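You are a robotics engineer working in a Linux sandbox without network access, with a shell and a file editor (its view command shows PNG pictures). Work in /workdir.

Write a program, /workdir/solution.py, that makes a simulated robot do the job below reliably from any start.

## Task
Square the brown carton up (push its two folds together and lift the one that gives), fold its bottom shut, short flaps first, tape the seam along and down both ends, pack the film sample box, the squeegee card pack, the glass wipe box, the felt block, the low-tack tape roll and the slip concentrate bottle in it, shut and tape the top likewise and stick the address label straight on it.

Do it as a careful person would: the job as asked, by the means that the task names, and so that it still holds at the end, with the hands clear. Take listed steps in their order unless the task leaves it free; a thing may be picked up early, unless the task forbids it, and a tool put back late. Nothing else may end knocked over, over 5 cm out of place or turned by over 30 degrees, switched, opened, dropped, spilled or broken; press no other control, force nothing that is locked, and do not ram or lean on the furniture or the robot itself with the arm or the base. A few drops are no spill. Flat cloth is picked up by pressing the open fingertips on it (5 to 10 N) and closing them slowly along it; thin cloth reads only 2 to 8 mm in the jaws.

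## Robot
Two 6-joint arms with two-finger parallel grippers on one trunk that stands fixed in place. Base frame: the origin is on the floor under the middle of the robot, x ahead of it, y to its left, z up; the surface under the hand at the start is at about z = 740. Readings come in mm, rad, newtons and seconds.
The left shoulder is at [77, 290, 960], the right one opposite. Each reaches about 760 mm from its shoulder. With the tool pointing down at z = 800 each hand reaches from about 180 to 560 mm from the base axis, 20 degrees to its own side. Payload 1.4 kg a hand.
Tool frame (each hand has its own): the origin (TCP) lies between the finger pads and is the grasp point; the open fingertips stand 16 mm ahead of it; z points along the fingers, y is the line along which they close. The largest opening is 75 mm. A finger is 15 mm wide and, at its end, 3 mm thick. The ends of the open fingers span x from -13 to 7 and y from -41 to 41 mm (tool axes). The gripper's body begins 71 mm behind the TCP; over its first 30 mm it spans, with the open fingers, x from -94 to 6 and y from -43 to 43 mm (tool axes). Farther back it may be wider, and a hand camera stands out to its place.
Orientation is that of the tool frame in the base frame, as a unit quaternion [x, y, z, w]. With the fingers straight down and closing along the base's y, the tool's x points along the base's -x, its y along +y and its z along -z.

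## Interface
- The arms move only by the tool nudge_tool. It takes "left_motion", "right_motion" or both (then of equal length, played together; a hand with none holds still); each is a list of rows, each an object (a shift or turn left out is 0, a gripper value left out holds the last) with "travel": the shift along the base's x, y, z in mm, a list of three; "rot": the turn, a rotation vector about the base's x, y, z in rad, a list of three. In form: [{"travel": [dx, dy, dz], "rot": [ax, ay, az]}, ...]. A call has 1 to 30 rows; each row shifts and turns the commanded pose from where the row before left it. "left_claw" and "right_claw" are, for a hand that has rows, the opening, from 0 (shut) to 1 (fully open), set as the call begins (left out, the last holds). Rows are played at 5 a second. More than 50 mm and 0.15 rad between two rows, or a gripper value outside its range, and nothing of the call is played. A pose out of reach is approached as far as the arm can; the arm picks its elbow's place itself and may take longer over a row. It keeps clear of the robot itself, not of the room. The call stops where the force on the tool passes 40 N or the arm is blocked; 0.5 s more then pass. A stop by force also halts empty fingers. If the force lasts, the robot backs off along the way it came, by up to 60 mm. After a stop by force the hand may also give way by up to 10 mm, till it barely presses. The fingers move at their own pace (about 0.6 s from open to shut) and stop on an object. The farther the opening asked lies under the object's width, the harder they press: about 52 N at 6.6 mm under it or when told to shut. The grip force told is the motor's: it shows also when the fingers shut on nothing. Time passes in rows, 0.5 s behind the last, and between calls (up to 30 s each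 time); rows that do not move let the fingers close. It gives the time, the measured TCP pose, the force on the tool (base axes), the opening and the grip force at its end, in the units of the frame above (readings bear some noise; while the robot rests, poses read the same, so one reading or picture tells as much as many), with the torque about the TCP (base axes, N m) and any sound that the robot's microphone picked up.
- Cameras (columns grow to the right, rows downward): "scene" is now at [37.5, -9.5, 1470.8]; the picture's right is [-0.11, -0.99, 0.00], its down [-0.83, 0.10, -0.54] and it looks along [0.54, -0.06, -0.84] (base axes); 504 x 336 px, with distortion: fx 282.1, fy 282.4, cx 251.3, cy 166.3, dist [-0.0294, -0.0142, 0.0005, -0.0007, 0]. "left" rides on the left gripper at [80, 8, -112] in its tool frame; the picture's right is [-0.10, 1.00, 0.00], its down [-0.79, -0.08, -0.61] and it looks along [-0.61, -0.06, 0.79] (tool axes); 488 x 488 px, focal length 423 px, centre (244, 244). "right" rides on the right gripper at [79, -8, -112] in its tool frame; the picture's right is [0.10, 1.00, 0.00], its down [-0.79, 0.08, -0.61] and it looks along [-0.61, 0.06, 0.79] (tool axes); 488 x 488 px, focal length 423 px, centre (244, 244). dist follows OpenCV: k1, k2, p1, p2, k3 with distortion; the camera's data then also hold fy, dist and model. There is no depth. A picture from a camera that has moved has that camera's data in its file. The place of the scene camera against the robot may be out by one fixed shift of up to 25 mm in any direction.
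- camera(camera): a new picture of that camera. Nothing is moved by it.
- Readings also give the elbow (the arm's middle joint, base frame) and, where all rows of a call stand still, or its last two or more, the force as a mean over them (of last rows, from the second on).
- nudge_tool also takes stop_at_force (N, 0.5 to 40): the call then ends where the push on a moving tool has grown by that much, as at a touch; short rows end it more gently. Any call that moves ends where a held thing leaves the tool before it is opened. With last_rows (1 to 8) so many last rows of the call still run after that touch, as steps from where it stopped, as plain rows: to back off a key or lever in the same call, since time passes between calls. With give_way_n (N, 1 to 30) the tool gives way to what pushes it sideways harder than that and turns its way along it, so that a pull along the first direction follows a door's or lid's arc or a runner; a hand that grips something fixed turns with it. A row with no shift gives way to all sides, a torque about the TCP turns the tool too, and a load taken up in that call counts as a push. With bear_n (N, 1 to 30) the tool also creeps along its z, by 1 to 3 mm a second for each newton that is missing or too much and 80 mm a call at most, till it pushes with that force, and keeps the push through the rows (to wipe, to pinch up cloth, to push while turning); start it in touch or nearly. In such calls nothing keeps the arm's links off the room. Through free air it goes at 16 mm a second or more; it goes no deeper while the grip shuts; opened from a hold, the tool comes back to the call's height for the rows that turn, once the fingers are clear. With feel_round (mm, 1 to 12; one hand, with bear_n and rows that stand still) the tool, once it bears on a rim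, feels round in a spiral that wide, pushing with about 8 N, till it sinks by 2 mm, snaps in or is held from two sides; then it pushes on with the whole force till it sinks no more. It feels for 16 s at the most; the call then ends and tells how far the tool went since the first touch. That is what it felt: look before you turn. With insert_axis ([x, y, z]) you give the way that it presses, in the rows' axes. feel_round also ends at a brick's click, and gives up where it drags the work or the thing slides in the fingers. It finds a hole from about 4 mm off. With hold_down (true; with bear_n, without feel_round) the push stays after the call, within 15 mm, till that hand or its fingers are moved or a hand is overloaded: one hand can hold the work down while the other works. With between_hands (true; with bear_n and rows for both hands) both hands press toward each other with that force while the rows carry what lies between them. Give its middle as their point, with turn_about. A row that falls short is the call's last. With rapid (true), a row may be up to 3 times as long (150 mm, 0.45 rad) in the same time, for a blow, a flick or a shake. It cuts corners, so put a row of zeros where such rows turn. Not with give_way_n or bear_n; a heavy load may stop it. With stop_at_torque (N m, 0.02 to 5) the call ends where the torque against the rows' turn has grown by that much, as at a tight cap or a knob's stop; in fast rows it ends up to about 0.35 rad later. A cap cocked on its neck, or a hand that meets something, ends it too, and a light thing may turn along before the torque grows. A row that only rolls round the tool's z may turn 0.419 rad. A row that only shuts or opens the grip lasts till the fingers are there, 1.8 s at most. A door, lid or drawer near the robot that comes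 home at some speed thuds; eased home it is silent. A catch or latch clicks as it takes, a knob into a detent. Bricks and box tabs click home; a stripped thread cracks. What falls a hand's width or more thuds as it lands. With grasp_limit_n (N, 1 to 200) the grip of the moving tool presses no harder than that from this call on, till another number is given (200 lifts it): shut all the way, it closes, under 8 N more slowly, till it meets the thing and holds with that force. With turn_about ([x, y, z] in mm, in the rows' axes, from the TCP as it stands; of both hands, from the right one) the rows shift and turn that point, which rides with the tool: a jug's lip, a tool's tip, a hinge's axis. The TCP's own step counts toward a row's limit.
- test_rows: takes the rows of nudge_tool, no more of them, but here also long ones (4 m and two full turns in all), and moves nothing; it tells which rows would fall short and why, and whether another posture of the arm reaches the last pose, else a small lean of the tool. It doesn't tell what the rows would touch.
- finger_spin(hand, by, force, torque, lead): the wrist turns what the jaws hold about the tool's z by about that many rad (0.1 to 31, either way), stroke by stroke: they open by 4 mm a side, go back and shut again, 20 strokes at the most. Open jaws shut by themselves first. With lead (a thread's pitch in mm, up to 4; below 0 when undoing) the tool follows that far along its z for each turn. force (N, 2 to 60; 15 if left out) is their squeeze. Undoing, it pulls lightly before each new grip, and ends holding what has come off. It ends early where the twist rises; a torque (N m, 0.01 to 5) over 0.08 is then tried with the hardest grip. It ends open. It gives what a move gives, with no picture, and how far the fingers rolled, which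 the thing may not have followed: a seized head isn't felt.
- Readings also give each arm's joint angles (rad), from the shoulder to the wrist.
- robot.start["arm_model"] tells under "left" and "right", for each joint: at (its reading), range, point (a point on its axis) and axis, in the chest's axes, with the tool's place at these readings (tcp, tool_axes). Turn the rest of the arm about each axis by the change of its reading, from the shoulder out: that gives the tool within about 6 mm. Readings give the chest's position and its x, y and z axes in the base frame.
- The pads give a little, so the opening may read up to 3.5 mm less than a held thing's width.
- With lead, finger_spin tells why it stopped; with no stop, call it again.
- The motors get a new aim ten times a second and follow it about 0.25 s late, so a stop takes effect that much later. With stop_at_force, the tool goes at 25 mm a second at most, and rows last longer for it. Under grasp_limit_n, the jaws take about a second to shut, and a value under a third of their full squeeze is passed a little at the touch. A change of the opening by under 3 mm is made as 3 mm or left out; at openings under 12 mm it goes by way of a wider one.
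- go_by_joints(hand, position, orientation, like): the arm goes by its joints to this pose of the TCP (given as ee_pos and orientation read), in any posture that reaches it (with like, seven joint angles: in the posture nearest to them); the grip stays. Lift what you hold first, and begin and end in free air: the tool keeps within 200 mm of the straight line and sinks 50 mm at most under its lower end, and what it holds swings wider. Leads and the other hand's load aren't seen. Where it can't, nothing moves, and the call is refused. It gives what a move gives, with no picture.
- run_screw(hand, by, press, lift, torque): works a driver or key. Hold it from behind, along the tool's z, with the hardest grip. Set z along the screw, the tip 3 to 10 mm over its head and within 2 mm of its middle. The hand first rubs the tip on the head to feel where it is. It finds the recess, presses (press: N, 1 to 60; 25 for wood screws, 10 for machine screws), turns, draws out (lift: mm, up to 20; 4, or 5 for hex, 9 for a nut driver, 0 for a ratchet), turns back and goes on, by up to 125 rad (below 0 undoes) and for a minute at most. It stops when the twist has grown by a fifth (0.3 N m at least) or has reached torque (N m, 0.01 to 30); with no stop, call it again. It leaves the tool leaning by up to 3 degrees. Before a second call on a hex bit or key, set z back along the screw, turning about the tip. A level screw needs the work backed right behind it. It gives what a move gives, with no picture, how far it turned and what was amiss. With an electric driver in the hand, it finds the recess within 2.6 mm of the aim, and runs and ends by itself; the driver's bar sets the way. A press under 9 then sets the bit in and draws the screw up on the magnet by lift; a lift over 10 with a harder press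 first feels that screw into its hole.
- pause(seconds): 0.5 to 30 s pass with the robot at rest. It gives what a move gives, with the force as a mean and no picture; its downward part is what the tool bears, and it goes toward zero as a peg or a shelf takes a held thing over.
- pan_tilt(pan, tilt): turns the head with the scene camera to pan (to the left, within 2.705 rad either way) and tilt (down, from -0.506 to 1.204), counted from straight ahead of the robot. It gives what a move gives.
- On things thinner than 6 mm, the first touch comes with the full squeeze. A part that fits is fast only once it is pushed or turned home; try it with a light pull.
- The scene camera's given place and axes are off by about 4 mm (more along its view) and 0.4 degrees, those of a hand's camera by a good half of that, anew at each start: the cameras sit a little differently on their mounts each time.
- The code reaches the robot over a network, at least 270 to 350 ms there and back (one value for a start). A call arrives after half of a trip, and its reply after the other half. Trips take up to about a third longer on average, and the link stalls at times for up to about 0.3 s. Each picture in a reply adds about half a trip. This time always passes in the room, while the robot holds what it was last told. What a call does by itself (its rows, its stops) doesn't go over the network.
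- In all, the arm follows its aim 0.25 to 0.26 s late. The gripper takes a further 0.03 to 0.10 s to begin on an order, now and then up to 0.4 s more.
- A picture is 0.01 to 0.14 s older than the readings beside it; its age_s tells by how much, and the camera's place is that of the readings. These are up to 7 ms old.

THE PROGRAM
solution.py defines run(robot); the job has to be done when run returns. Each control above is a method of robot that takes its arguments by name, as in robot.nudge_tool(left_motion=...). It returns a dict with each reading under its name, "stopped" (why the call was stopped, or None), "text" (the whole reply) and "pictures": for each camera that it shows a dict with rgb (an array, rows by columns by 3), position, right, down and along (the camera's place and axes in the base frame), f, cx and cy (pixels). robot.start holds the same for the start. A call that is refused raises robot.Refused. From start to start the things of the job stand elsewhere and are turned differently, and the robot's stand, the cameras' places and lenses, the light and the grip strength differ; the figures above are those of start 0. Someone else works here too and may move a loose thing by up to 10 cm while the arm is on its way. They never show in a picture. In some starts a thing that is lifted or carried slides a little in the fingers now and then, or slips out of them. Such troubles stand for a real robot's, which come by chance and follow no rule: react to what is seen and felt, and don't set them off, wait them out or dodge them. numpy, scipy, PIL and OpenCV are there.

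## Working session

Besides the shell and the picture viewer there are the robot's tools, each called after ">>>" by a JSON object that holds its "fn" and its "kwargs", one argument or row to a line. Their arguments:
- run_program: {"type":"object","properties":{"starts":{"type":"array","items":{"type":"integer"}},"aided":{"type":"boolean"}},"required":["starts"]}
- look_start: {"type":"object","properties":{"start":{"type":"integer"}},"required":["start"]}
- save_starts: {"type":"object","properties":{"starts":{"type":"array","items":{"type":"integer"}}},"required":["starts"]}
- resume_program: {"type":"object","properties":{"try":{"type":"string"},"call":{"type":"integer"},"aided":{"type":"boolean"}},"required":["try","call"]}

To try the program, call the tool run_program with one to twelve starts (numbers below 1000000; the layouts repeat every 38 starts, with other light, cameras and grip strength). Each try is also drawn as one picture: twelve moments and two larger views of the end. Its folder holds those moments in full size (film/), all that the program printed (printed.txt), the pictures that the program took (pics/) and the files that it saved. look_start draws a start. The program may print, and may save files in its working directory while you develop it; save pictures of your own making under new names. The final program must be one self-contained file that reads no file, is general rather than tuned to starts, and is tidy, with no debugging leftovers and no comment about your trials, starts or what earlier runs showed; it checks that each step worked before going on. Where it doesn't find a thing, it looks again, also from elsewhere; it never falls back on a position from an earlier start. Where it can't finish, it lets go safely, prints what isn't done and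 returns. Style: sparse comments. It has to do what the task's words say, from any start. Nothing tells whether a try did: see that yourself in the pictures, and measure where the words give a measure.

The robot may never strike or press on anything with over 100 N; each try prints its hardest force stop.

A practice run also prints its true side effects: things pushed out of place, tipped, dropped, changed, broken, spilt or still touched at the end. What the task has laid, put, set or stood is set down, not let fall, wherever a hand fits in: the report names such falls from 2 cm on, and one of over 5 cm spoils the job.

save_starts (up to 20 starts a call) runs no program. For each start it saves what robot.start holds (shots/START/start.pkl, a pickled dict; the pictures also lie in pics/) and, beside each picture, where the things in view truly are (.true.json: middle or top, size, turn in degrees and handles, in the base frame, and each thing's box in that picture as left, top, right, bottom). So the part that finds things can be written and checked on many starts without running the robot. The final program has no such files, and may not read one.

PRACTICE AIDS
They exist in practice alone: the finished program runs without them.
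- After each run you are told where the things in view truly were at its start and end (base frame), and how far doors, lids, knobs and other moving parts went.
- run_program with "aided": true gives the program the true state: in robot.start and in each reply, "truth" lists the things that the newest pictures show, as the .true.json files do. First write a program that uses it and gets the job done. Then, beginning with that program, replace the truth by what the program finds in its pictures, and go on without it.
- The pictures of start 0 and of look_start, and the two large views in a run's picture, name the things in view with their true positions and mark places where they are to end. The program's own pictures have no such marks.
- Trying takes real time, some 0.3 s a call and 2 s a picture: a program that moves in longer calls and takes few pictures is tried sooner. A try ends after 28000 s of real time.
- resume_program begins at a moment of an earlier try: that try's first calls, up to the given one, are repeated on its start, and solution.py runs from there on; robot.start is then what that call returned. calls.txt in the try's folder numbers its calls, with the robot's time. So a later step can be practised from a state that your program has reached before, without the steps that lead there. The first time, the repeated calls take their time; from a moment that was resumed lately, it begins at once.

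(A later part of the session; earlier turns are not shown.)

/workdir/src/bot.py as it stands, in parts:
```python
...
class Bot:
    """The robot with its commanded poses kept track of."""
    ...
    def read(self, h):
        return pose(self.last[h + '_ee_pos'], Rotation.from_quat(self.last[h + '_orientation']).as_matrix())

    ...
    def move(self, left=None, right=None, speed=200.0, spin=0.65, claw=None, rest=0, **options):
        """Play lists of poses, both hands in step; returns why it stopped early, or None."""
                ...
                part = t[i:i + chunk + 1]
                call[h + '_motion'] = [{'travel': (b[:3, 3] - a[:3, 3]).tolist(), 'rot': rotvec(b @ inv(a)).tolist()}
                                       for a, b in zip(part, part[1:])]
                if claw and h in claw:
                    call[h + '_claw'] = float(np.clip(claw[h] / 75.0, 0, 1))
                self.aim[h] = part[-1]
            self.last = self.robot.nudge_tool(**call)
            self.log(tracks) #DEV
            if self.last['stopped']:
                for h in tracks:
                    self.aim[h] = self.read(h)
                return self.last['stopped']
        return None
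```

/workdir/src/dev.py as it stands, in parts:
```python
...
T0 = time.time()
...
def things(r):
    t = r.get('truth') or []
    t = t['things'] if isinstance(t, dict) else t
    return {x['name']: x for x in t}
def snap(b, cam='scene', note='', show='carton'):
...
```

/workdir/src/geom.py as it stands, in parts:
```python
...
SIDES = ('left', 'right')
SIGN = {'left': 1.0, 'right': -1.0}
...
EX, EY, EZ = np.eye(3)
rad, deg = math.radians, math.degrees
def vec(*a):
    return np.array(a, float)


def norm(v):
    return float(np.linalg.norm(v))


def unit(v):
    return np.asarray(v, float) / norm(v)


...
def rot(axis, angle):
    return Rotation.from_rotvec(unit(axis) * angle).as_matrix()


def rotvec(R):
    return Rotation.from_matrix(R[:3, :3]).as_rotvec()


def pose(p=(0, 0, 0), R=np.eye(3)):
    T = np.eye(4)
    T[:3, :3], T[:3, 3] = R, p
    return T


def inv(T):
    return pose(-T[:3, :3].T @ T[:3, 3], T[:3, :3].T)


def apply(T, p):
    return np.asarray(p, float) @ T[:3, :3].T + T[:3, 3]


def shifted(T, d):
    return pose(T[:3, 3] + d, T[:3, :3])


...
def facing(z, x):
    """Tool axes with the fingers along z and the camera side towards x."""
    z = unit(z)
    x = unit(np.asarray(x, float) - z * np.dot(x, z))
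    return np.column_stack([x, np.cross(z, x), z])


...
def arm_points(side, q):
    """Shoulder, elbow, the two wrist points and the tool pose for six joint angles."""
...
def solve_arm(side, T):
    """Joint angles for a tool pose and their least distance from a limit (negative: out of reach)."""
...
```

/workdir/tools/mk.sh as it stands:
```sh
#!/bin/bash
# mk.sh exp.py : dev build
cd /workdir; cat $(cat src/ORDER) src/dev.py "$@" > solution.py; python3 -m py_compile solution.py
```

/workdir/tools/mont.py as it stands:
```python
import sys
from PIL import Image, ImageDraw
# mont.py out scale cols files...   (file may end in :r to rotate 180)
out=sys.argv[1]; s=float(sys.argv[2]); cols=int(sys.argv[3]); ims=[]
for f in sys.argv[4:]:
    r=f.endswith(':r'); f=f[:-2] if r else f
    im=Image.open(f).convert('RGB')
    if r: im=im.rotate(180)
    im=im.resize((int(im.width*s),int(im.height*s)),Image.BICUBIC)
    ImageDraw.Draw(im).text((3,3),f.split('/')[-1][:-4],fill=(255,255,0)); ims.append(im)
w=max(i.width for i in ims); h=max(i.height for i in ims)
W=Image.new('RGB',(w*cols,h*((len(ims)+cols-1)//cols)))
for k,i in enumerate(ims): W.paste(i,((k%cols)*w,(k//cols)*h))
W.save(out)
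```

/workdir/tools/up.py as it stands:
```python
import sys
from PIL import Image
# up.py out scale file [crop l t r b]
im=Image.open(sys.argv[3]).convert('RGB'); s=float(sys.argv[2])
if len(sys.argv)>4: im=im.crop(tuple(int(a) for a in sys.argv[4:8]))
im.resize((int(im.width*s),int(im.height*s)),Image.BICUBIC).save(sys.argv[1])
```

View /workdir/v/a.png

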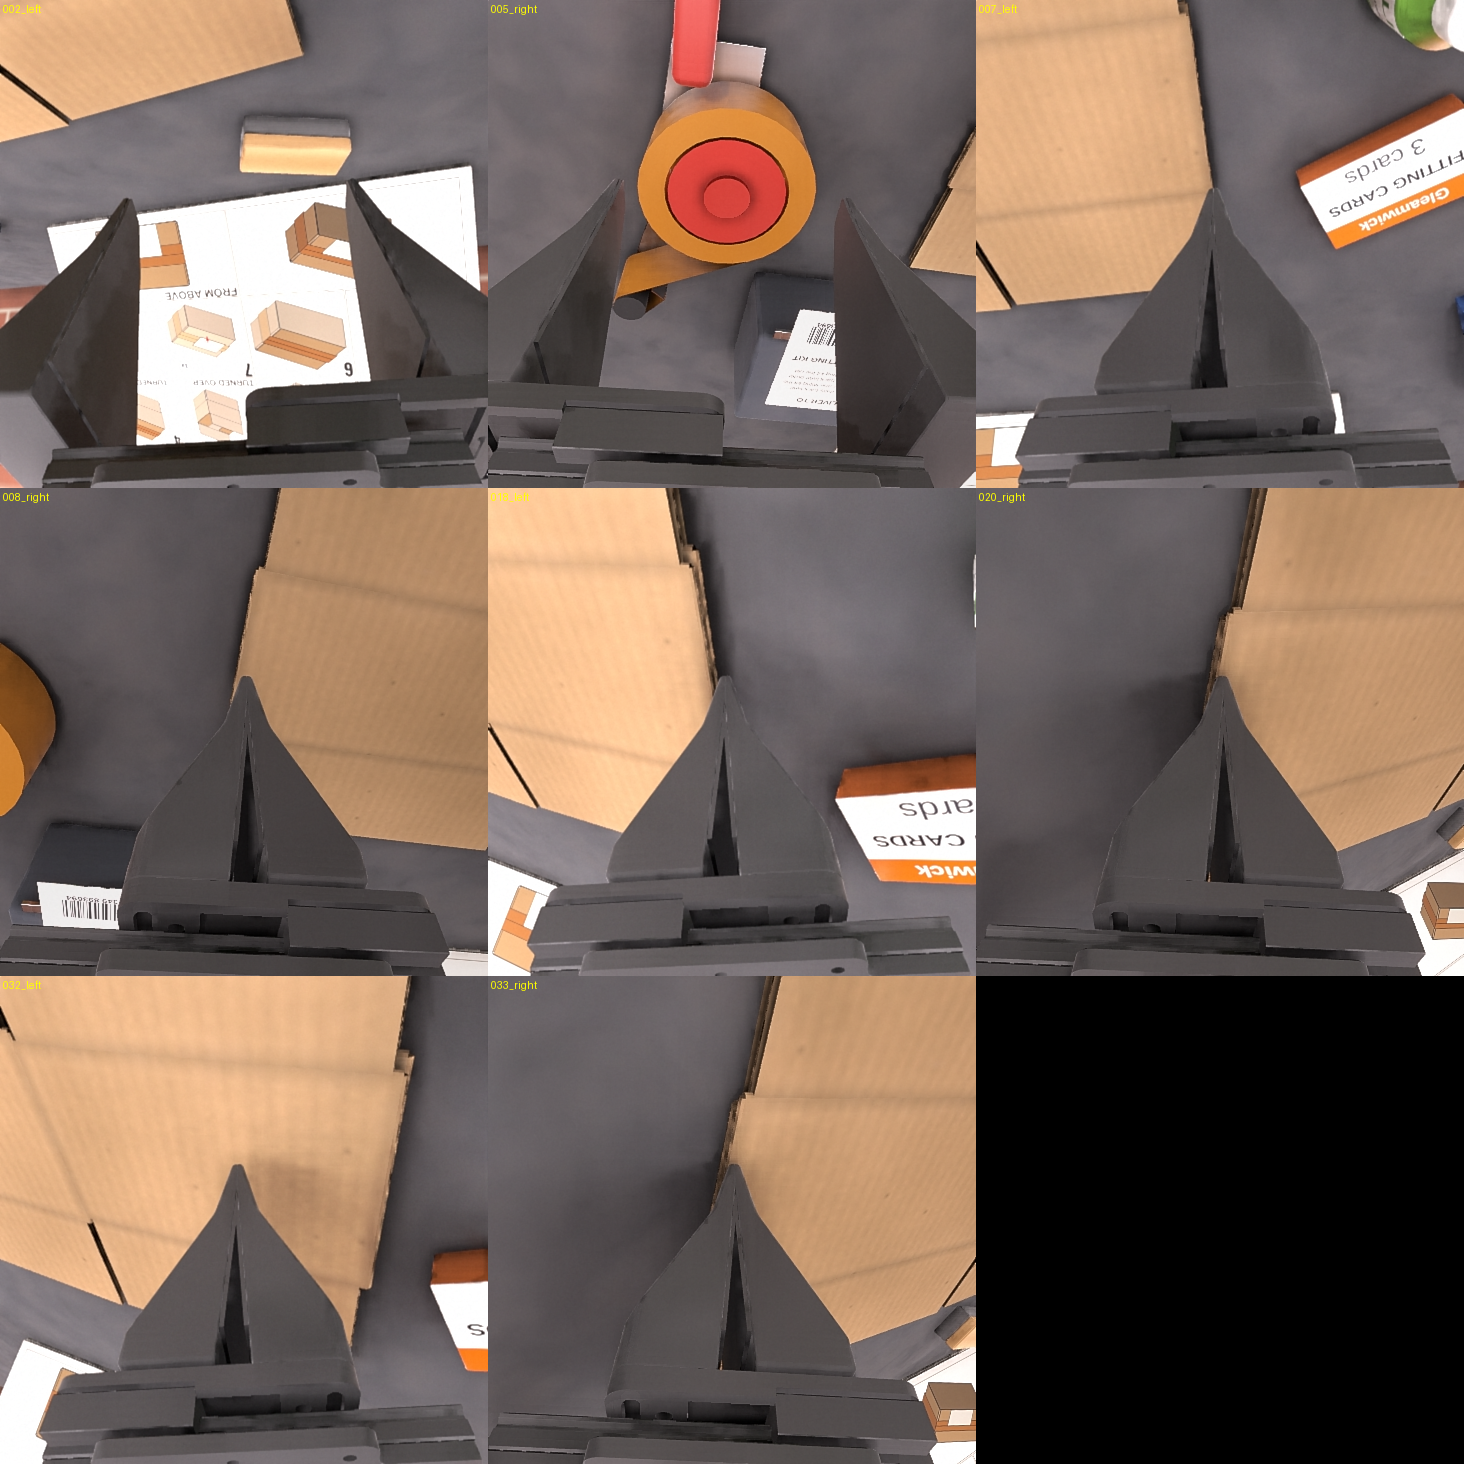

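```bash
cd /workdir
python3 - <<'E'
s=open('/workdir/src/bot.py').read()
s=s.replace("""            if self.last['stopped']:
                for h in tracks:
                    self.aim[h] = self.read(h)
                return self.last['stopped']
        return None
""","""            short = [h for h in tracks if h + ' hand out of reach' in self.last['text']]
            if self.last['stopped'] or short:
                for h in tracks:
                    self.aim[h] = self.read(h)
                return self.last['stopped'] or 'out of reach'
        return None

    def swing(self, left=None, right=None, **options):
        \"\"\"Go to poses along straight lines in joint space.\"\"\"
        ends = {h: (solve_arm(h, self.aim[h])[0], solve_arm(h, T)[0]) for h, T in zip(SIDES, (left, right)) if T is not None}
        n = 1
        for h, (a, b) in ends.items():
            Ts = [arm_points(h, a + (b - a) * t)[4] for t in np.linspace(0, 1, 9)]
            n = max([n] + [math.ceil(8 * max(norm(B[:3, 3] - A[:3, 3]) / 38, norm(rotvec(B @ inv(A))) / 0.125)) for A, B in zip(Ts, Ts[1:])])
        paths = {h: [arm_points(h, a + (b - a) * (i + 1) / n)[4] for i in range(n)] for h, (a, b) in ends.items()}
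        return self.move(**paths, **{'speed': 240, 'spin': 0.74, **options})
""")
open('/workdir/src/bot.py','w').write(s)
E
cat > exp/e2.py <<'E'
def run(robot):
    b=Bot(robot); b.log=lambda h:None
    D=facing(-EZ,-EX)
    park={h:pose((200,SIGN[h]*480,1000),D) for h in SIDES}
    b.swing(**park)
    r=snap(b); C=things(r)['brown carton']; data=[]
    yaw=rad(C['yaw']); c=vec(*C['centre'])+75*vec(math.cos(yaw),math.sin(yaw),0)
    pickle.dump(r,open('scene.pkl','wb'))
    rng=np.random.default_rng(int(c[0]+c[1]+1000))
    for h in SIDES:
        Ts=[]
        while len(Ts)<30:
            z=unit(rng.normal(size=3)); x=rng.normal(size=3); R=facing(z,x)
            if z[2]>0.1: continue
            al=R@vec(-0.61,0,0.79)
            if al[2]>-0.55: continue
            cam=c+rng.normal(size=3)*[25,25,0]-al*rng.uniform(330,480)
            T=pose(cam-R@vec(80,0,-112),R); q,m=solve_arm(h,T)
            if m<0.12 or T[2,3]<870 or T[0,3]<230 or T[0,3]>c[0]+120 or T[1,3]*SIGN[h]<-130: continue
            P=arm_points(h,q)
            if min(P[2][2],P[3][2])<910 or max(P[2][0],P[3][0])>c[0]+170 or P[3][0]<200: continue
            Ts.append((q,T))
        q0=solve_arm(h,b.aim[h])[0]
        while Ts:
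            k=int(np.argmin([abs(q-q0).max() for q,T in Ts])); q,T=Ts.pop(k)
            if min(arm_points(h,q0+(q-q0)*t)[4][2,3] for t in np.linspace(0,1,10))<850: continue
            q0=q
            s=b.swing(**{h:T})
            if s: print(s,b.last['text'][-300:]); q0=solve_arm(h,b.aim[h])[0]
            r=robot.camera(camera=h)
            data.append(dict(h=h,last={k:v for k,v in b.last.items() if k not in('pictures','truth')},pic=r['pictures'][h],aim=b.aim[h],truth=things(r)))
        b.move(**{h:shifted(b.aim[h],(0,0,max(0,980-b.aim[h][2,3])))})
        b.swing(**{h:park[h]})
    pickle.dump((C,data),open('cal.pkl','wb'))
    print(len(data),time.time()-T0)
E
tools/mk.sh exp/e2.py
```

```text
(no output)
```

>>> {"fn": "run_program", "kwargs": {
  "starts": [2,20,15],
  "aided": true
}}

```text
start 2: the program ran to its end; ended at 168 s after 127 calls; force stops 0; side effects: none; picture: runs/006_start2/film.png
truly, at the start (base frame, mm): brown carton middle [445.0, -15.0, 742.0], turned -90.0 degrees; film sample box middle [679.0, 264.0, 758.0], turned -15.0 degrees; brown carton inside top [400.0, -15.0, 818.0], turned -90.0 degrees; squeegee card pack middle [663.0, 71.0, 749.0], turned -108.0 degrees; glass wipe box middle [422.0, 150.0, 754.0], turned -153.0 degrees; felt block middle [472.0, 364.0, 752.0], turned 2.0 degrees; low-tack tape roll middle [325.0, 359.0, 749.0], turned -56.0 degrees; slip concentrate bottle middle [334.0, 150.0, 775.0], turned 8.0 degrees; brown carton front bottom flap middle [356.0, -15.0, 742.0], turned to 0.0 degrees (shut 90.0, open 0.0); brown carton back bottom flap middle [356.0, -165.0, 751.0], turned to 0.0 degrees (shut 90.0, open 0.0); brown carton left bottom flap middle [360.0, 20.0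, 748.0], turned to 0.0 degrees (shut 90.0, open 0.0); brown carton back wall middle [445.0, -165.0, 751.0], turned to 178.0 degrees (shut 90.0, open 0.0); brown carton left wall middle [445.0, 20.0, 748.0], turned to 2.0 degrees (shut 90.0, open 0.0); brown carton front top flap middle [534.0, -15.0, 742.0], turned to 0.0 degrees (shut 90.0, open 0.0); brown carton left top flap middle [530.0, 20.0, 748.0], turned to 0.0 degrees (shut 90.0, open 0.0); brown carton back top flap middle [534.0, -165.0, 751.0], turned to 0.0 degrees (shut 90.0, open 0.0)
truly, at the end (base frame, mm): film sample box middle [679.0, 264.0, 758.0], turned -15.0 degrees; brown carton inside top [400.0, -15.0, 818.0], turned -90.0 degrees; squeegee card pack middle [663.0, 71.0, 749.0], turned -108.0 degrees; glass wipe box middle [422.0, 150.0, 754.0], turned -153.0 degrees; felt block middle [472.0, 364.0, 752.0], turned 2.0 degrees; low-tack tape roll middle [325.0, 359.0, 749.0], turned -56.0 degrees; slip concentrate bottle middle [334.0, 150.0, 775.0], turned 8.0 degrees; address label middle [630.0, -335.0, 815.0], turned -90.0 degrees; red tape gun middle [469.0, -446.0, 769.0], turned 2.0 degrees; brown carton right bottom flap middle [360.0, -200.0, 744.0], turned to -0.0 degrees (shut 90.0, open 0.0); brown carton back bottom flap middle [356.0, -165.0, 751.0], turned to 0.0 degrees (shut 90.0, open 0.0)
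truly, parts that move: brown carton front bottom flap turns from 90 (shut) to 0 (open) degrees: 0 at the start, 0 to 0 on the way, 0 at the end; brown carton back bottom flap turns from 90 (shut) to 0 (open) degrees: 0 at the start, 0 to 0 on the way, 0 at the end; brown carton left bottom flap turns from 90 (shut) to 0 (open) degrees: 0 at the start, 0 to 0 on the way, 0 at the end; brown carton back wall turns from 90 (shut) to 0 (open) degrees: 178 at the start, 178 to 178 on the way, 178 at the end; brown carton left wall turns from 90 (shut) to 0 (open) degrees: 2 at the start, 2 to 2 on the way, 2 at the end; brown carton front top flap turns from 90 (shut) to 0 (open) degrees: 0 at the start, 0 to 0 on the way, 0 at the end; brown carton left top flap turns from 90 (shut) to 0 (open) degrees: 0 at the start, 0 to 0 on the way, 0 at the end; brown carton back top flap turns from 90 (shut) to 0 (open) degrees: 0 at the start, 0 to 0 on the way, 0 at the end
SNAP scene  wall 2 brown carton [445, -15, 742] y-90 t0; back B 0
60 73.25727438926697

start 20: the program ran to its end; ended at 175 s after 127 calls; force stops 0; side effects: none; picture: runs/006_start20/film.png
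truly, at the start (base frame, mm): brown carton middle [395.0, -65.0, 742.0], turned -90.0 degrees; film sample box middle [451.0, 215.0, 758.0], turned -140.0 degrees; brown carton inside top [350.0, -65.0, 818.0], turned -90.0 degrees; squeegee card pack middle [572.0, -13.0, 749.0], turned -180.0 degrees; glass wipe box middle [336.0, 232.0, 754.0], turned -4.0 degrees; felt block middle [269.0, 100.0, 752.0], turned -35.0 degrees; low-tack tape roll middle [486.0, 324.0, 749.0], turned -150.0 degrees; slip concentrate bottle middle [400.0, 123.0, 775.0], turned -12.0 degrees; address label middle [580.0, -385.0, 815.0], turned -90.0 degrees; brown carton back bottom flap middle [306.0, -215.0, 751.0], turned to 0.0 degrees (shut 90.0, open 0.0); brown carton front bottom flap middle [306.0, -65.0, 742.0], turned to 0.0 degrees (shut 90.0, open 0.0); brown carton back wall middle [395.0, -215.0, 751.0], turned to 178.0 degrees (shut 90.0, open 0.0); brown carton left bottom flap middle [310.0, -30.0, 748.0], turned to 0.0 degrees (shut 90.0, open 0.0); brown carton left wall middle [395.0, -30.0, 748.0], turned to 2.0 degrees (shut 90.0, open 0.0); brown carton back top flap middle [484.0, -215.0, 751.0], turned to 0.0 degrees (shut 90.0, open 0.0); brown carton front top flap middle [484.0, -65.0, 742.0], turned to 0.0 degrees (shut 90.0, open 0.0)
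truly, at the end (base frame, mm): film sample box middle [451.0, 215.0, 758.0], turned -140.0 degrees; brown carton inside top [350.0, -65.0, 818.0], turned -90.0 degrees; squeegee card pack middle [572.0, -13.0, 749.0], turned -180.0 degrees; glass wipe box middle [336.0, 232.0, 754.0], turned -4.0 degrees; felt block middle [269.0, 100.0, 752.0], turned -35.0 degrees; low-tack tape roll middle [486.0, 324.0, 749.0], turned -150.0 degrees; slip concentrate bottle middle [400.0, 123.0, 775.0], turned -12.0 degrees; address label middle [580.0, -385.0, 815.0], turned -90.0 degrees; red tape gun middle [419.0, -496.0, 769.0], turned 2.0 degrees; brown carton right bottom flap middle [310.0, -250.0, 744.0], turned to -0.0 degrees (shut 90.0, open 0.0); brown carton back bottom flap middle [306.0, -215.0, 751.0], turned to 0.0 degrees (shut 90.0, open 0.0); brown carton right wall middle [395.0, -250.0, 744.0], turned to 2.0 degrees (shut 90.0, open 0.0); brown carton back wall middle [395.0, -215.0, 751.0], turned to 178.0 degrees (shut 90.0, open 0.0)
truly, parts that move: brown carton back bottom flap turns from 90 (shut) to 0 (open) degrees: 0 at the start, 0 to 0 on the way, 0 at the end; brown carton front bottom flap turns from 90 (shut) to 0 (open) degrees: 0 at the start, 0 to 0 on the way, 0 at the end; brown carton back wall turns from 90 (shut) to 0 (open) degrees: 178 at the start, 178 to 178 on the way, 178 at the end; brown carton left bottom flap turns from 90 (shut) to 0 (open) degrees: 0 at the start, 0 to 0 on the way, 0 at the end; brown carton left wall turns from 90 (shut) to 0 (open) degrees: 2 at the start, 2 to 2 on the way, 2 at the end; brown carton back top flap turns from 90 (shut) to 0 (open) degrees: 0 at the start, 0 to 0 on the way, 0 at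 the end; brown carton front top flap turns from 90 (shut) to 0 (open) degrees: 0 at the start, 0 to 0 on the way, 0 at the end; brown carton left top flap turns from 90 (shut) to 0 (open) degrees: 0 at the start, 0 to 0 on the way, 0 at the end
SNAP scene  wall 2 brown carton [395, -65, 742] y-90 t0; back B 0; back wall 178 c[395, -215, 751]
60 75.04483246803284

start 15: the program ran to its end; ended at 158 s after 126 calls; force stops 0; side effects: none; picture: runs/006_start15/film.png
truly, at the start (base frame, mm): brown carton middle [445.0, 35.0, 742.0], turned -90.0 degrees; film sample box middle [599.0, 401.0, 758.0], turned -113.0 degrees; brown carton inside top [400.0, 35.0, 818.0], turned -90.0 degrees; squeegee card pack middle [481.0, 327.0, 749.0], turned 11.0 degrees; glass wipe box middle [629.0, 127.0, 754.0], turned 49.0 degrees; felt block middle [365.0, 252.0, 752.0], turned 155.0 degrees; low-tack tape roll middle [314.0, 398.0, 749.0], turned 112.0 degrees; slip concentrate bottle middle [697.0, 279.0, 775.0], turned -142.0 degrees; brown carton left bottom flap middle [360.0, 70.0, 748.0], turned to 0.0 degrees (shut 90.0, open 0.0); brown carton back bottom flap middle [356.0, -115.0, 751.0], turned to 0.0 degrees (shut 90.0, open 0.0); brown carton front bottom flap middle [356.0, 35.0, 742.0], turned to 0.0 degrees (shut 90.0, open 0.0); brown carton left wall middle [445.0, 70.0, 748.0], turned to 2.0 degrees (shut 90.0, open 0.0); brown carton back wall middle [445.0, -115.0, 751.0], turned to 178.0 degrees (shut 90.0, open 0.0); brown carton left top flap middle [530.0, 70.0, 748.0], turned to 0.0 degrees (shut 90.0, open 0.0); brown carton front top flap middle [534.0, 35.0, 742.0], turned to 0.0 degrees (shut 90.0, open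 0.0); brown carton back top flap middle [534.0, -115.0, 751.0], turned to 0.0 degrees (shut 90.0, open 0.0)
truly, at the end (base frame, mm): brown carton middle [445.0, 35.0, 742.0], turned -90.0 degrees; film sample box middle [599.0, 401.0, 758.0], turned -113.0 degrees; brown carton inside top [400.0, 35.0, 818.0], turned -90.0 degrees; squeegee card pack middle [481.0, 327.0, 749.0], turned 11.0 degrees; glass wipe box middle [629.0, 127.0, 754.0], turned 49.0 degrees; felt block middle [365.0, 252.0, 752.0], turned 155.0 degrees; low-tack tape roll middle [314.0, 398.0, 749.0], turned 112.0 degrees; slip concentrate bottle middle [697.0, 279.0, 775.0], turned -142.0 degrees; address label middle [630.0, -285.0, 815.0], turned -90.0 degrees; red tape gun middle [469.0, -396.0, 769.0], turned 2.0 degrees; brown carton right bottom flap middle [360.0, -150.0, 744.0], turned to -0.0 degrees (shut 90.0, open 0.0)
truly, parts that move: brown carton left bottom flap turns from 90 (shut) to 0 (open) degrees: 0 at the start, 0 to 0 on the way, 0 at the end; brown carton back bottom flap turns from 90 (shut) to 0 (open) degrees: 0 at the start, 0 to 0 on the way, 0 at the end; brown carton front bottom flap turns from 90 (shut) to 0 (open) degrees: 0 at the start, 0 to 0 on the way, 0 at the end; brown carton left wall turns from 90 (shut) to 0 (open) degrees: 2 at the start, 2 to 2 on the way, 2 at the end; brown carton back wall turns from 90 (shut) to 0 (open) degrees: 178 at the start, 178 to 178 on the way, 178 at the end; brown carton left top flap turns from 90 (shut) to 0 (open) degrees: 0 at the start, 0 to 0 on the way, 0 at the end; brown carton front top flap turns from 90 (shut) to 0 (open) degrees: 0 at the start, 0 to 0 on the way, 0 at the end; brown carton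 back top flap turns from 90 (shut) to 0 (open) degrees: 0 at the start, 0 to 0 on the way, 0 at the end
SNAP scene  wall 2 brown carton [445, 35, 742] y-90 t0
60 68.99987292289734
```

```bash
cd /workdir; cat > src/cam.py <<'E'


# ---------------------------------------------------------------- pictures

class View:
    """A picture with its camera's lens and pose (x right, y down, z along)."""

    def __init__(self, picture):
        self.rgb = np.asarray(picture['rgb'], np.float32)
        x, z = unit(picture['right']), unit(picture['along'])
        x = unit(x - z * (x @ z))
        self.pose = pose(picture['position'], np.column_stack([x, np.cross(z, x), z]))
        self.focal = vec(picture['f'], picture.get('fy', picture['f']))
        self.centre = vec(picture['cx'], picture['cy'])
        self.dist = np.asarray(picture.get('dist', np.zeros(5)), float)
        self.size = vec(self.rgb.shape[1], self.rgb.shape[0])

    def bend(self, u):
        k1, k2, p1, p2, k3 = self.dist
        x, y = u[..., 0], u[..., 1]
        r = np.minimum(x * x + y * y, 2.0)
        k = 1 + r * (k1 + r * (k2 + r * k3))
        return np.stack([x * k + 2 * p1 * x * y + p2 * (r + 2 * x * x), y * k + p1 * (r + 2 * y * y) + 2 * p2 * x * y], -1)

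    def project(self, points, camera=None):
        c = apply(inv(self.pose if camera is None else camera), points)
        return self.bend(c[..., :2] / np.maximum(c[..., 2:], 1.0)) * self.focal + self.centre

    def rays(self, pixels):
        d = (np.asarray(pixels, float) - self.centre) / self.focal
        u = d.copy()
        for _ in range(8):
            u += d - self.bend(u)
        return np.concatenate([u, np.ones_like(u[..., :1])], -1) @ self.pose[:3, :3].T

    def on_level(self, pixels, z):
        d = self.rays(pixels)
        return self.pose[:3, 3] + d * ((z - self.pose[2, 3]) / d[..., 2:])

    def inside(self, pixels, border=2):
        return ((pixels >= border) & (pixels <= self.size - 1 - border)).all(-1)


def sample(image, pixels):
    m = np.asarray(pixels, np.float32).reshape(-1, 1, 2)
    out = [cv2.remap(image, m[i:i + 30000], None, cv2.INTER_LINEAR, borderMode=cv2.BORDER_REPLICATE) for i in range(0, len(m), 30000)]
    return np.concatenate(out).reshape(np.shape(pixels)[:-1] + image.shape[2:])
E
echo "src/geom.py src/cam.py src/bot.py" > src/ORDER
cat > tools/lib.py <<'E'
exec(''.join(open('/workdir/'+f).read() for f in open('/workdir/src/ORDER').read().split())+open('/workdir/src/dev.py').read())
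from PIL import Image, ImageDraw
def tile(ims,cols,out):
    h=max(i.shape[0] for i in ims); w=max(i.shape[1] for i in ims)
    W=np.zeros((h*((len(ims)+cols-1)//cols),w*cols,3),np.uint8)
    for k,i in enumerate(ims):
        if i.ndim==2: i=np.dstack([i]*3)
        W[(k//cols)*h:(k//cols)*h+i.shape[0],(k%cols)*w:(k%cols)*w+i.shape[1]]=np.clip(i,0,255)
    Image.fromarray(W).save(out)
def draw(v,segs,s=1,col=(0,255,0),im=None,camera=None):
    if im is None: im=cv2.resize(v.rgb.astype(np.uint8),None,fx=s,fy=s,interpolation=cv2.INTER_CUBIC)
    for a,b in segs:
        p=(v.project(np.linspace(a,b,8),camera)+0.5)*s-0.5
        cv2.polylines(im,[np.round(np.clip(p,-5000,5000)*16).astype(np.int32)],False,col,1,cv2.LINE_AA,4)
    return im
def loadpic(path):
    d=json.load(open(path[:-4]+'.json')); d['rgb']=np.array(Image.open(path).convert('RGB')); return d
E
cat > /tmp/a.py <<'E'
exec(open('/workdir/tools/lib.py').read())
C,data=pickle.load(open('/workdir/runs/006_start2/cal.pkl','rb'))
F=pose(vec(*C['centre'][:2],740),rot(EZ,rad(C['yaw'])))
segs=[((-110,-50,8),(-110,50,8)),((260,-50,13),(260,50,13)),((-107,-122,8),(37,-122,13)),((-107,122,8),(37,122,13)),((43,-126,13),(257,-126,13)),((43,126,13),(257,126,13)),((40,-50,13),(40,-122,13)),((40,50,13),(40,122,13))]
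segs=[apply(F,s) for s in segs]
tile([draw(View(d['pic']),segs) for d in data[::7][:9]],3,'/workdir/v/a.png')
E
python3 /tmp/a.py
```

```text
(no output)
```

View /workdir/v/a.png

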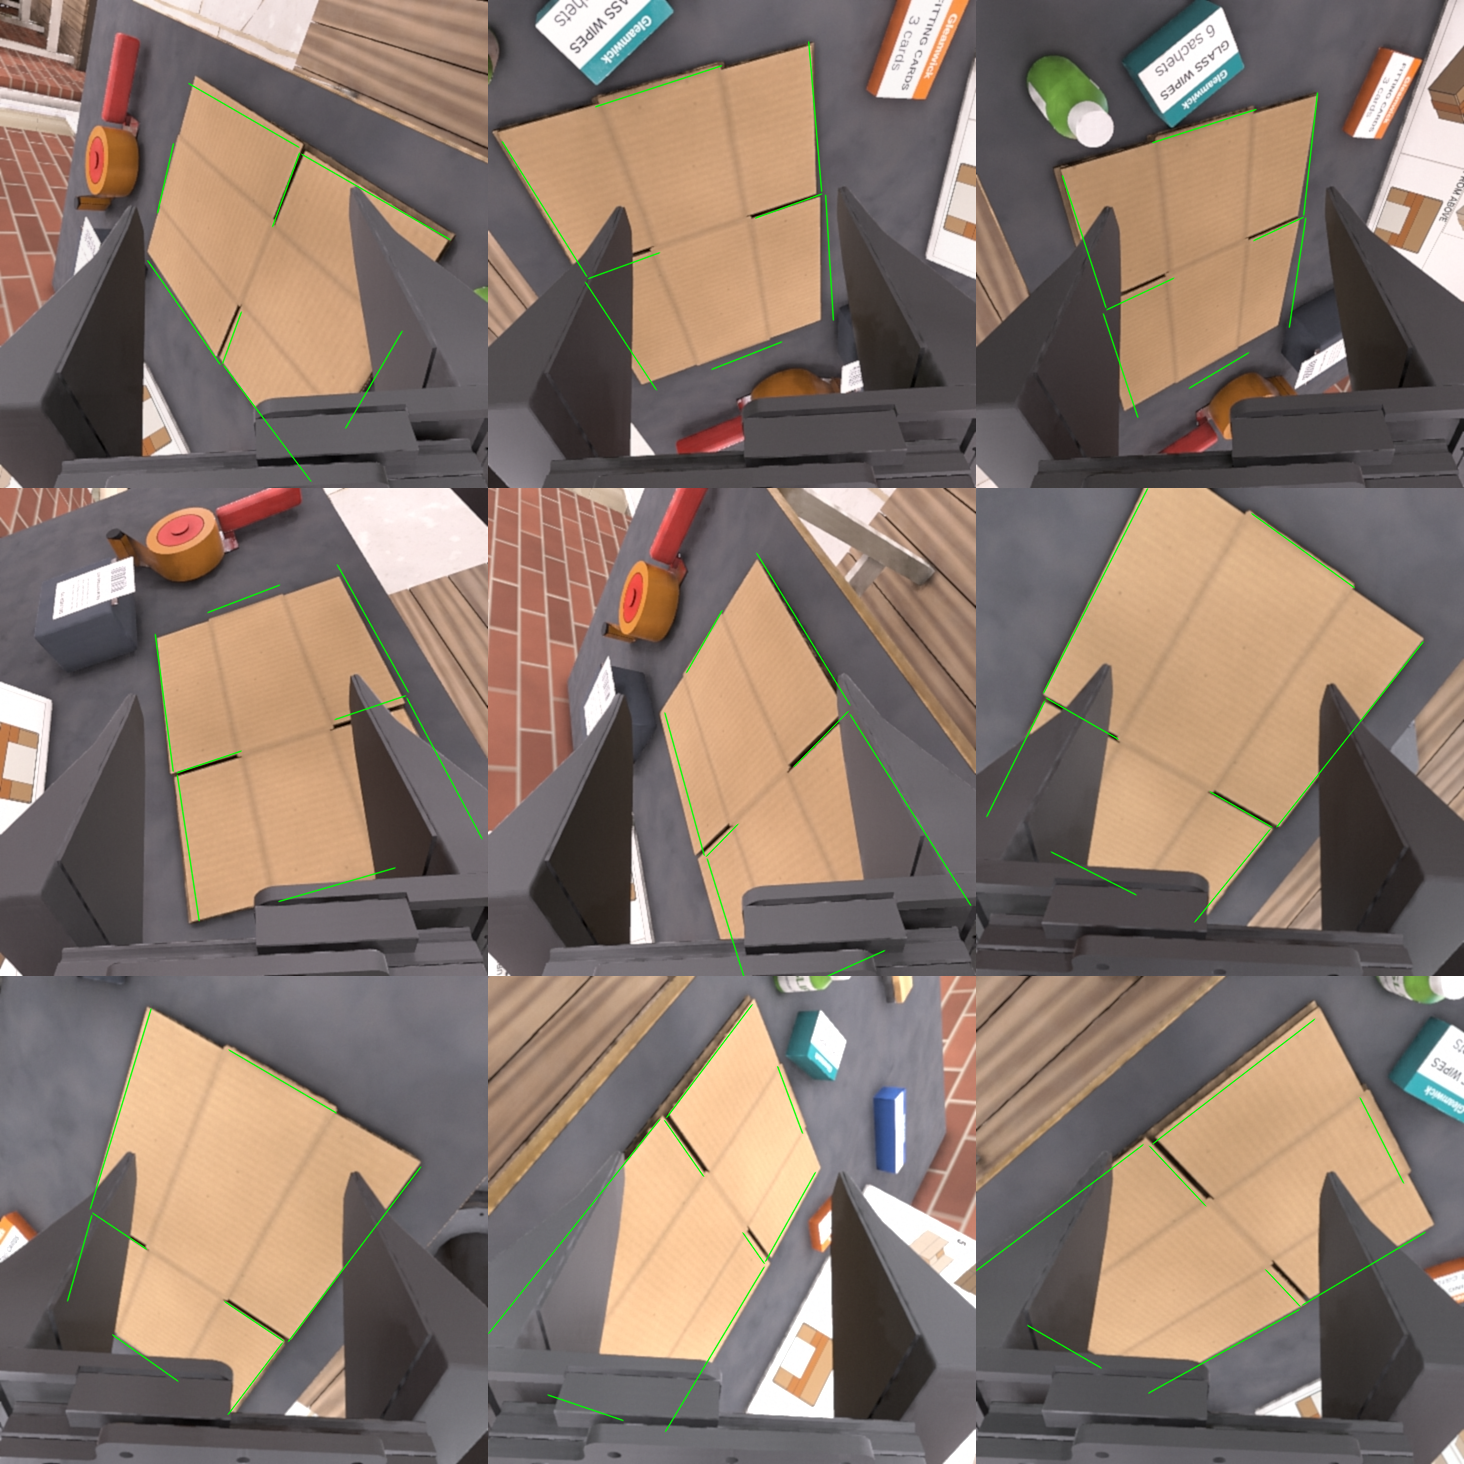

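```bash
cd /workdir; cat > /tmp/a.py <<'E'
exec(open('/workdir/tools/lib.py').read())
out=[]
for run in ('2','20','15'):
  C,data=pickle.load(open(f'/workdir/runs/006_start{run}/cal.pkl','rb'))
  for h in SIDES:
    ims=np.array([d['pic']['rgb'] for d in data if d['h']==h]).astype(np.float32)
    sat=np.abs(ims[...,0]-ims[...,2]).max(0)
    out.append(cv2.resize(np.clip(sat*4,0,255),None,fx=1,fy=1))
tile(out,3,'/workdir/v/a.png')
E
python3 /tmp/a.py
```

```text
(no output)
```

View /workdir/v/a.png

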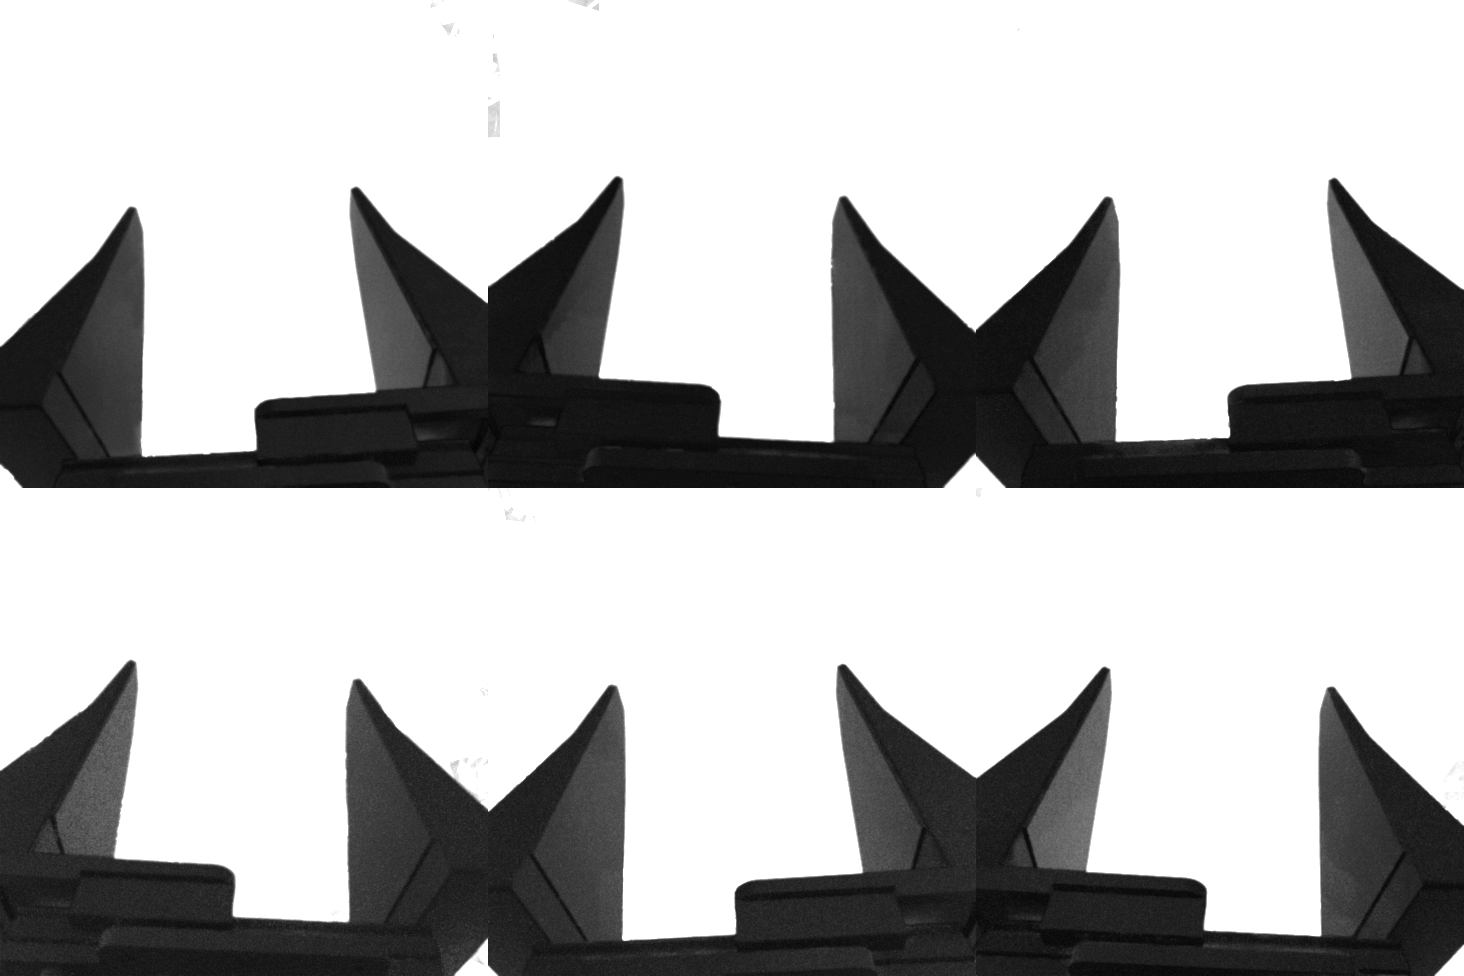

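```bash
cd /workdir; cat > /tmp/a.py <<'E'
exec(open('/workdir/tools/lib.py').read())
for run,h,pts,yy in [('2','left',[(133,208),(138,212),(143,232),(143,330),(142,455),(100,275),(62,372)],-37.5),('2','left',[(356,188),(351,192),(350,212),(362,310),(376,390),(395,260),(435,348)],37.5),
   ('2','right',[(130,177),(135,181),(135,203),(111,375),(48,338)],-37.5),('2','right',[(356,197),(351,200),(344,222),(347,440),(430,357)],37.5),
   ('20','left',[(133,198),(137,202),(141,222),(139,440),(50,358)],-37.5),('15','left',[(124,198),(130,200),(136,222),(134,450)],-37.5)]:
  C,data=pickle.load(open(f'/workdir/runs/006_start{run}/cal.pkl','rb'))
  d=[d for d in data if d['h']==h][3]; v=View(d['pic']); L=d['last']
  T=pose(L[h+'_ee_pos'],Rotation.from_quat(L[h+'_orientation']).as_matrix())
  v.pose=inv(T)@v.pose; r=v.rays(pts); P=v.pose[:3,3]+r*((yy-v.pose[1,3])/r[:,1:2])
  print(run,h,v.pose[:3,3],np.round(v.pose[:3,2]*100,1),v.focal,v.dist,P[:,[0,2]].tolist().__repr__() and [tuple(np.round(p[[0,2]]).astype(int).tolist()) for p in P])
  if yy<0:
    r=v.rays([(110,252),(0,347),(128,210)] if (run,h)==('2','left') else [(100,222),(0,292)]); print('   outer',[np.round(v.pose[:3,3]+r_*((x-v.pose[0,3])/r_[0])).tolist() for r_ in r for x in (5,)])
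E
python3 /tmp/a.py; python3 tools/up.py v/a.png 5 runs/004_start5/pics/002_scene.png 380 20 504 200;  python3 tools/up.py v/b.png 4 shots/8/pics/000_scene.png 120 30 420 230
```

```text
2 left [  78.5    6.6 -112.3] [-60.9  -5.9  79.1] [422.8 422.8] [0. 0. 0. 0. 0.] [(6, 6), (2, 10), (-6, 9), (-27, -18), (-49, -49), (9, -31), (9, -60)]
   outer [[5.0, -40.0, -16.0], [5.0, -58.0, -49.0], [5.0, -40.0, 7.0]]
2 left [  78.5    6.6 -112.3] [-60.9  -5.9  79.1] [422.8 422.8] [0. 0. 0. 0. 0.] [(2, 13), (-4, 20), (-12, 19), (-35, -8), (-47, -33), (7, -31), (8, -59)]
2 right [  80.9   -8.1 -112.4] [-61.1   5.9  79. ] [422.8 422.8] [0. 0. 0. 0. 0.] [(13, 5), (8, 11), (1, 9), (-32, -36), (18, -63)]
   outer [[5.0, -44.0, -9.0], [5.0, -59.0, -40.0]]
2 right [  80.9   -8.1 -112.4] [-61.1   5.9  79. ] [422.8 422.8] [0. 0. 0. 0. 0.] [(9, 12), (5, 16), (-5, 17), (-48, -44), (12, -57)]
20 left [  79.7    8.5 -112.4] [-60.9  -6.   79.1] [422.8 422.8] [0. 0. 0. 0. 0.] [(7, 13), (3, 16), (-4, 14), (-48, -44), (13, -59)]
   outer [[5.0, -47.0, 3.0], [5.0, -66.0, -28.0]]
15 left [  80.5    7.1 -112.1] [-61.  -6.  79.] [422.8 422.8] [0. 0. 0. 0. 0.] [(14, 2), (11, 7), (2, 6), (-41, -51)]
   outer [[5.0, -49.0, 4.0], [5.0, -68.0, -28.0]]
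```

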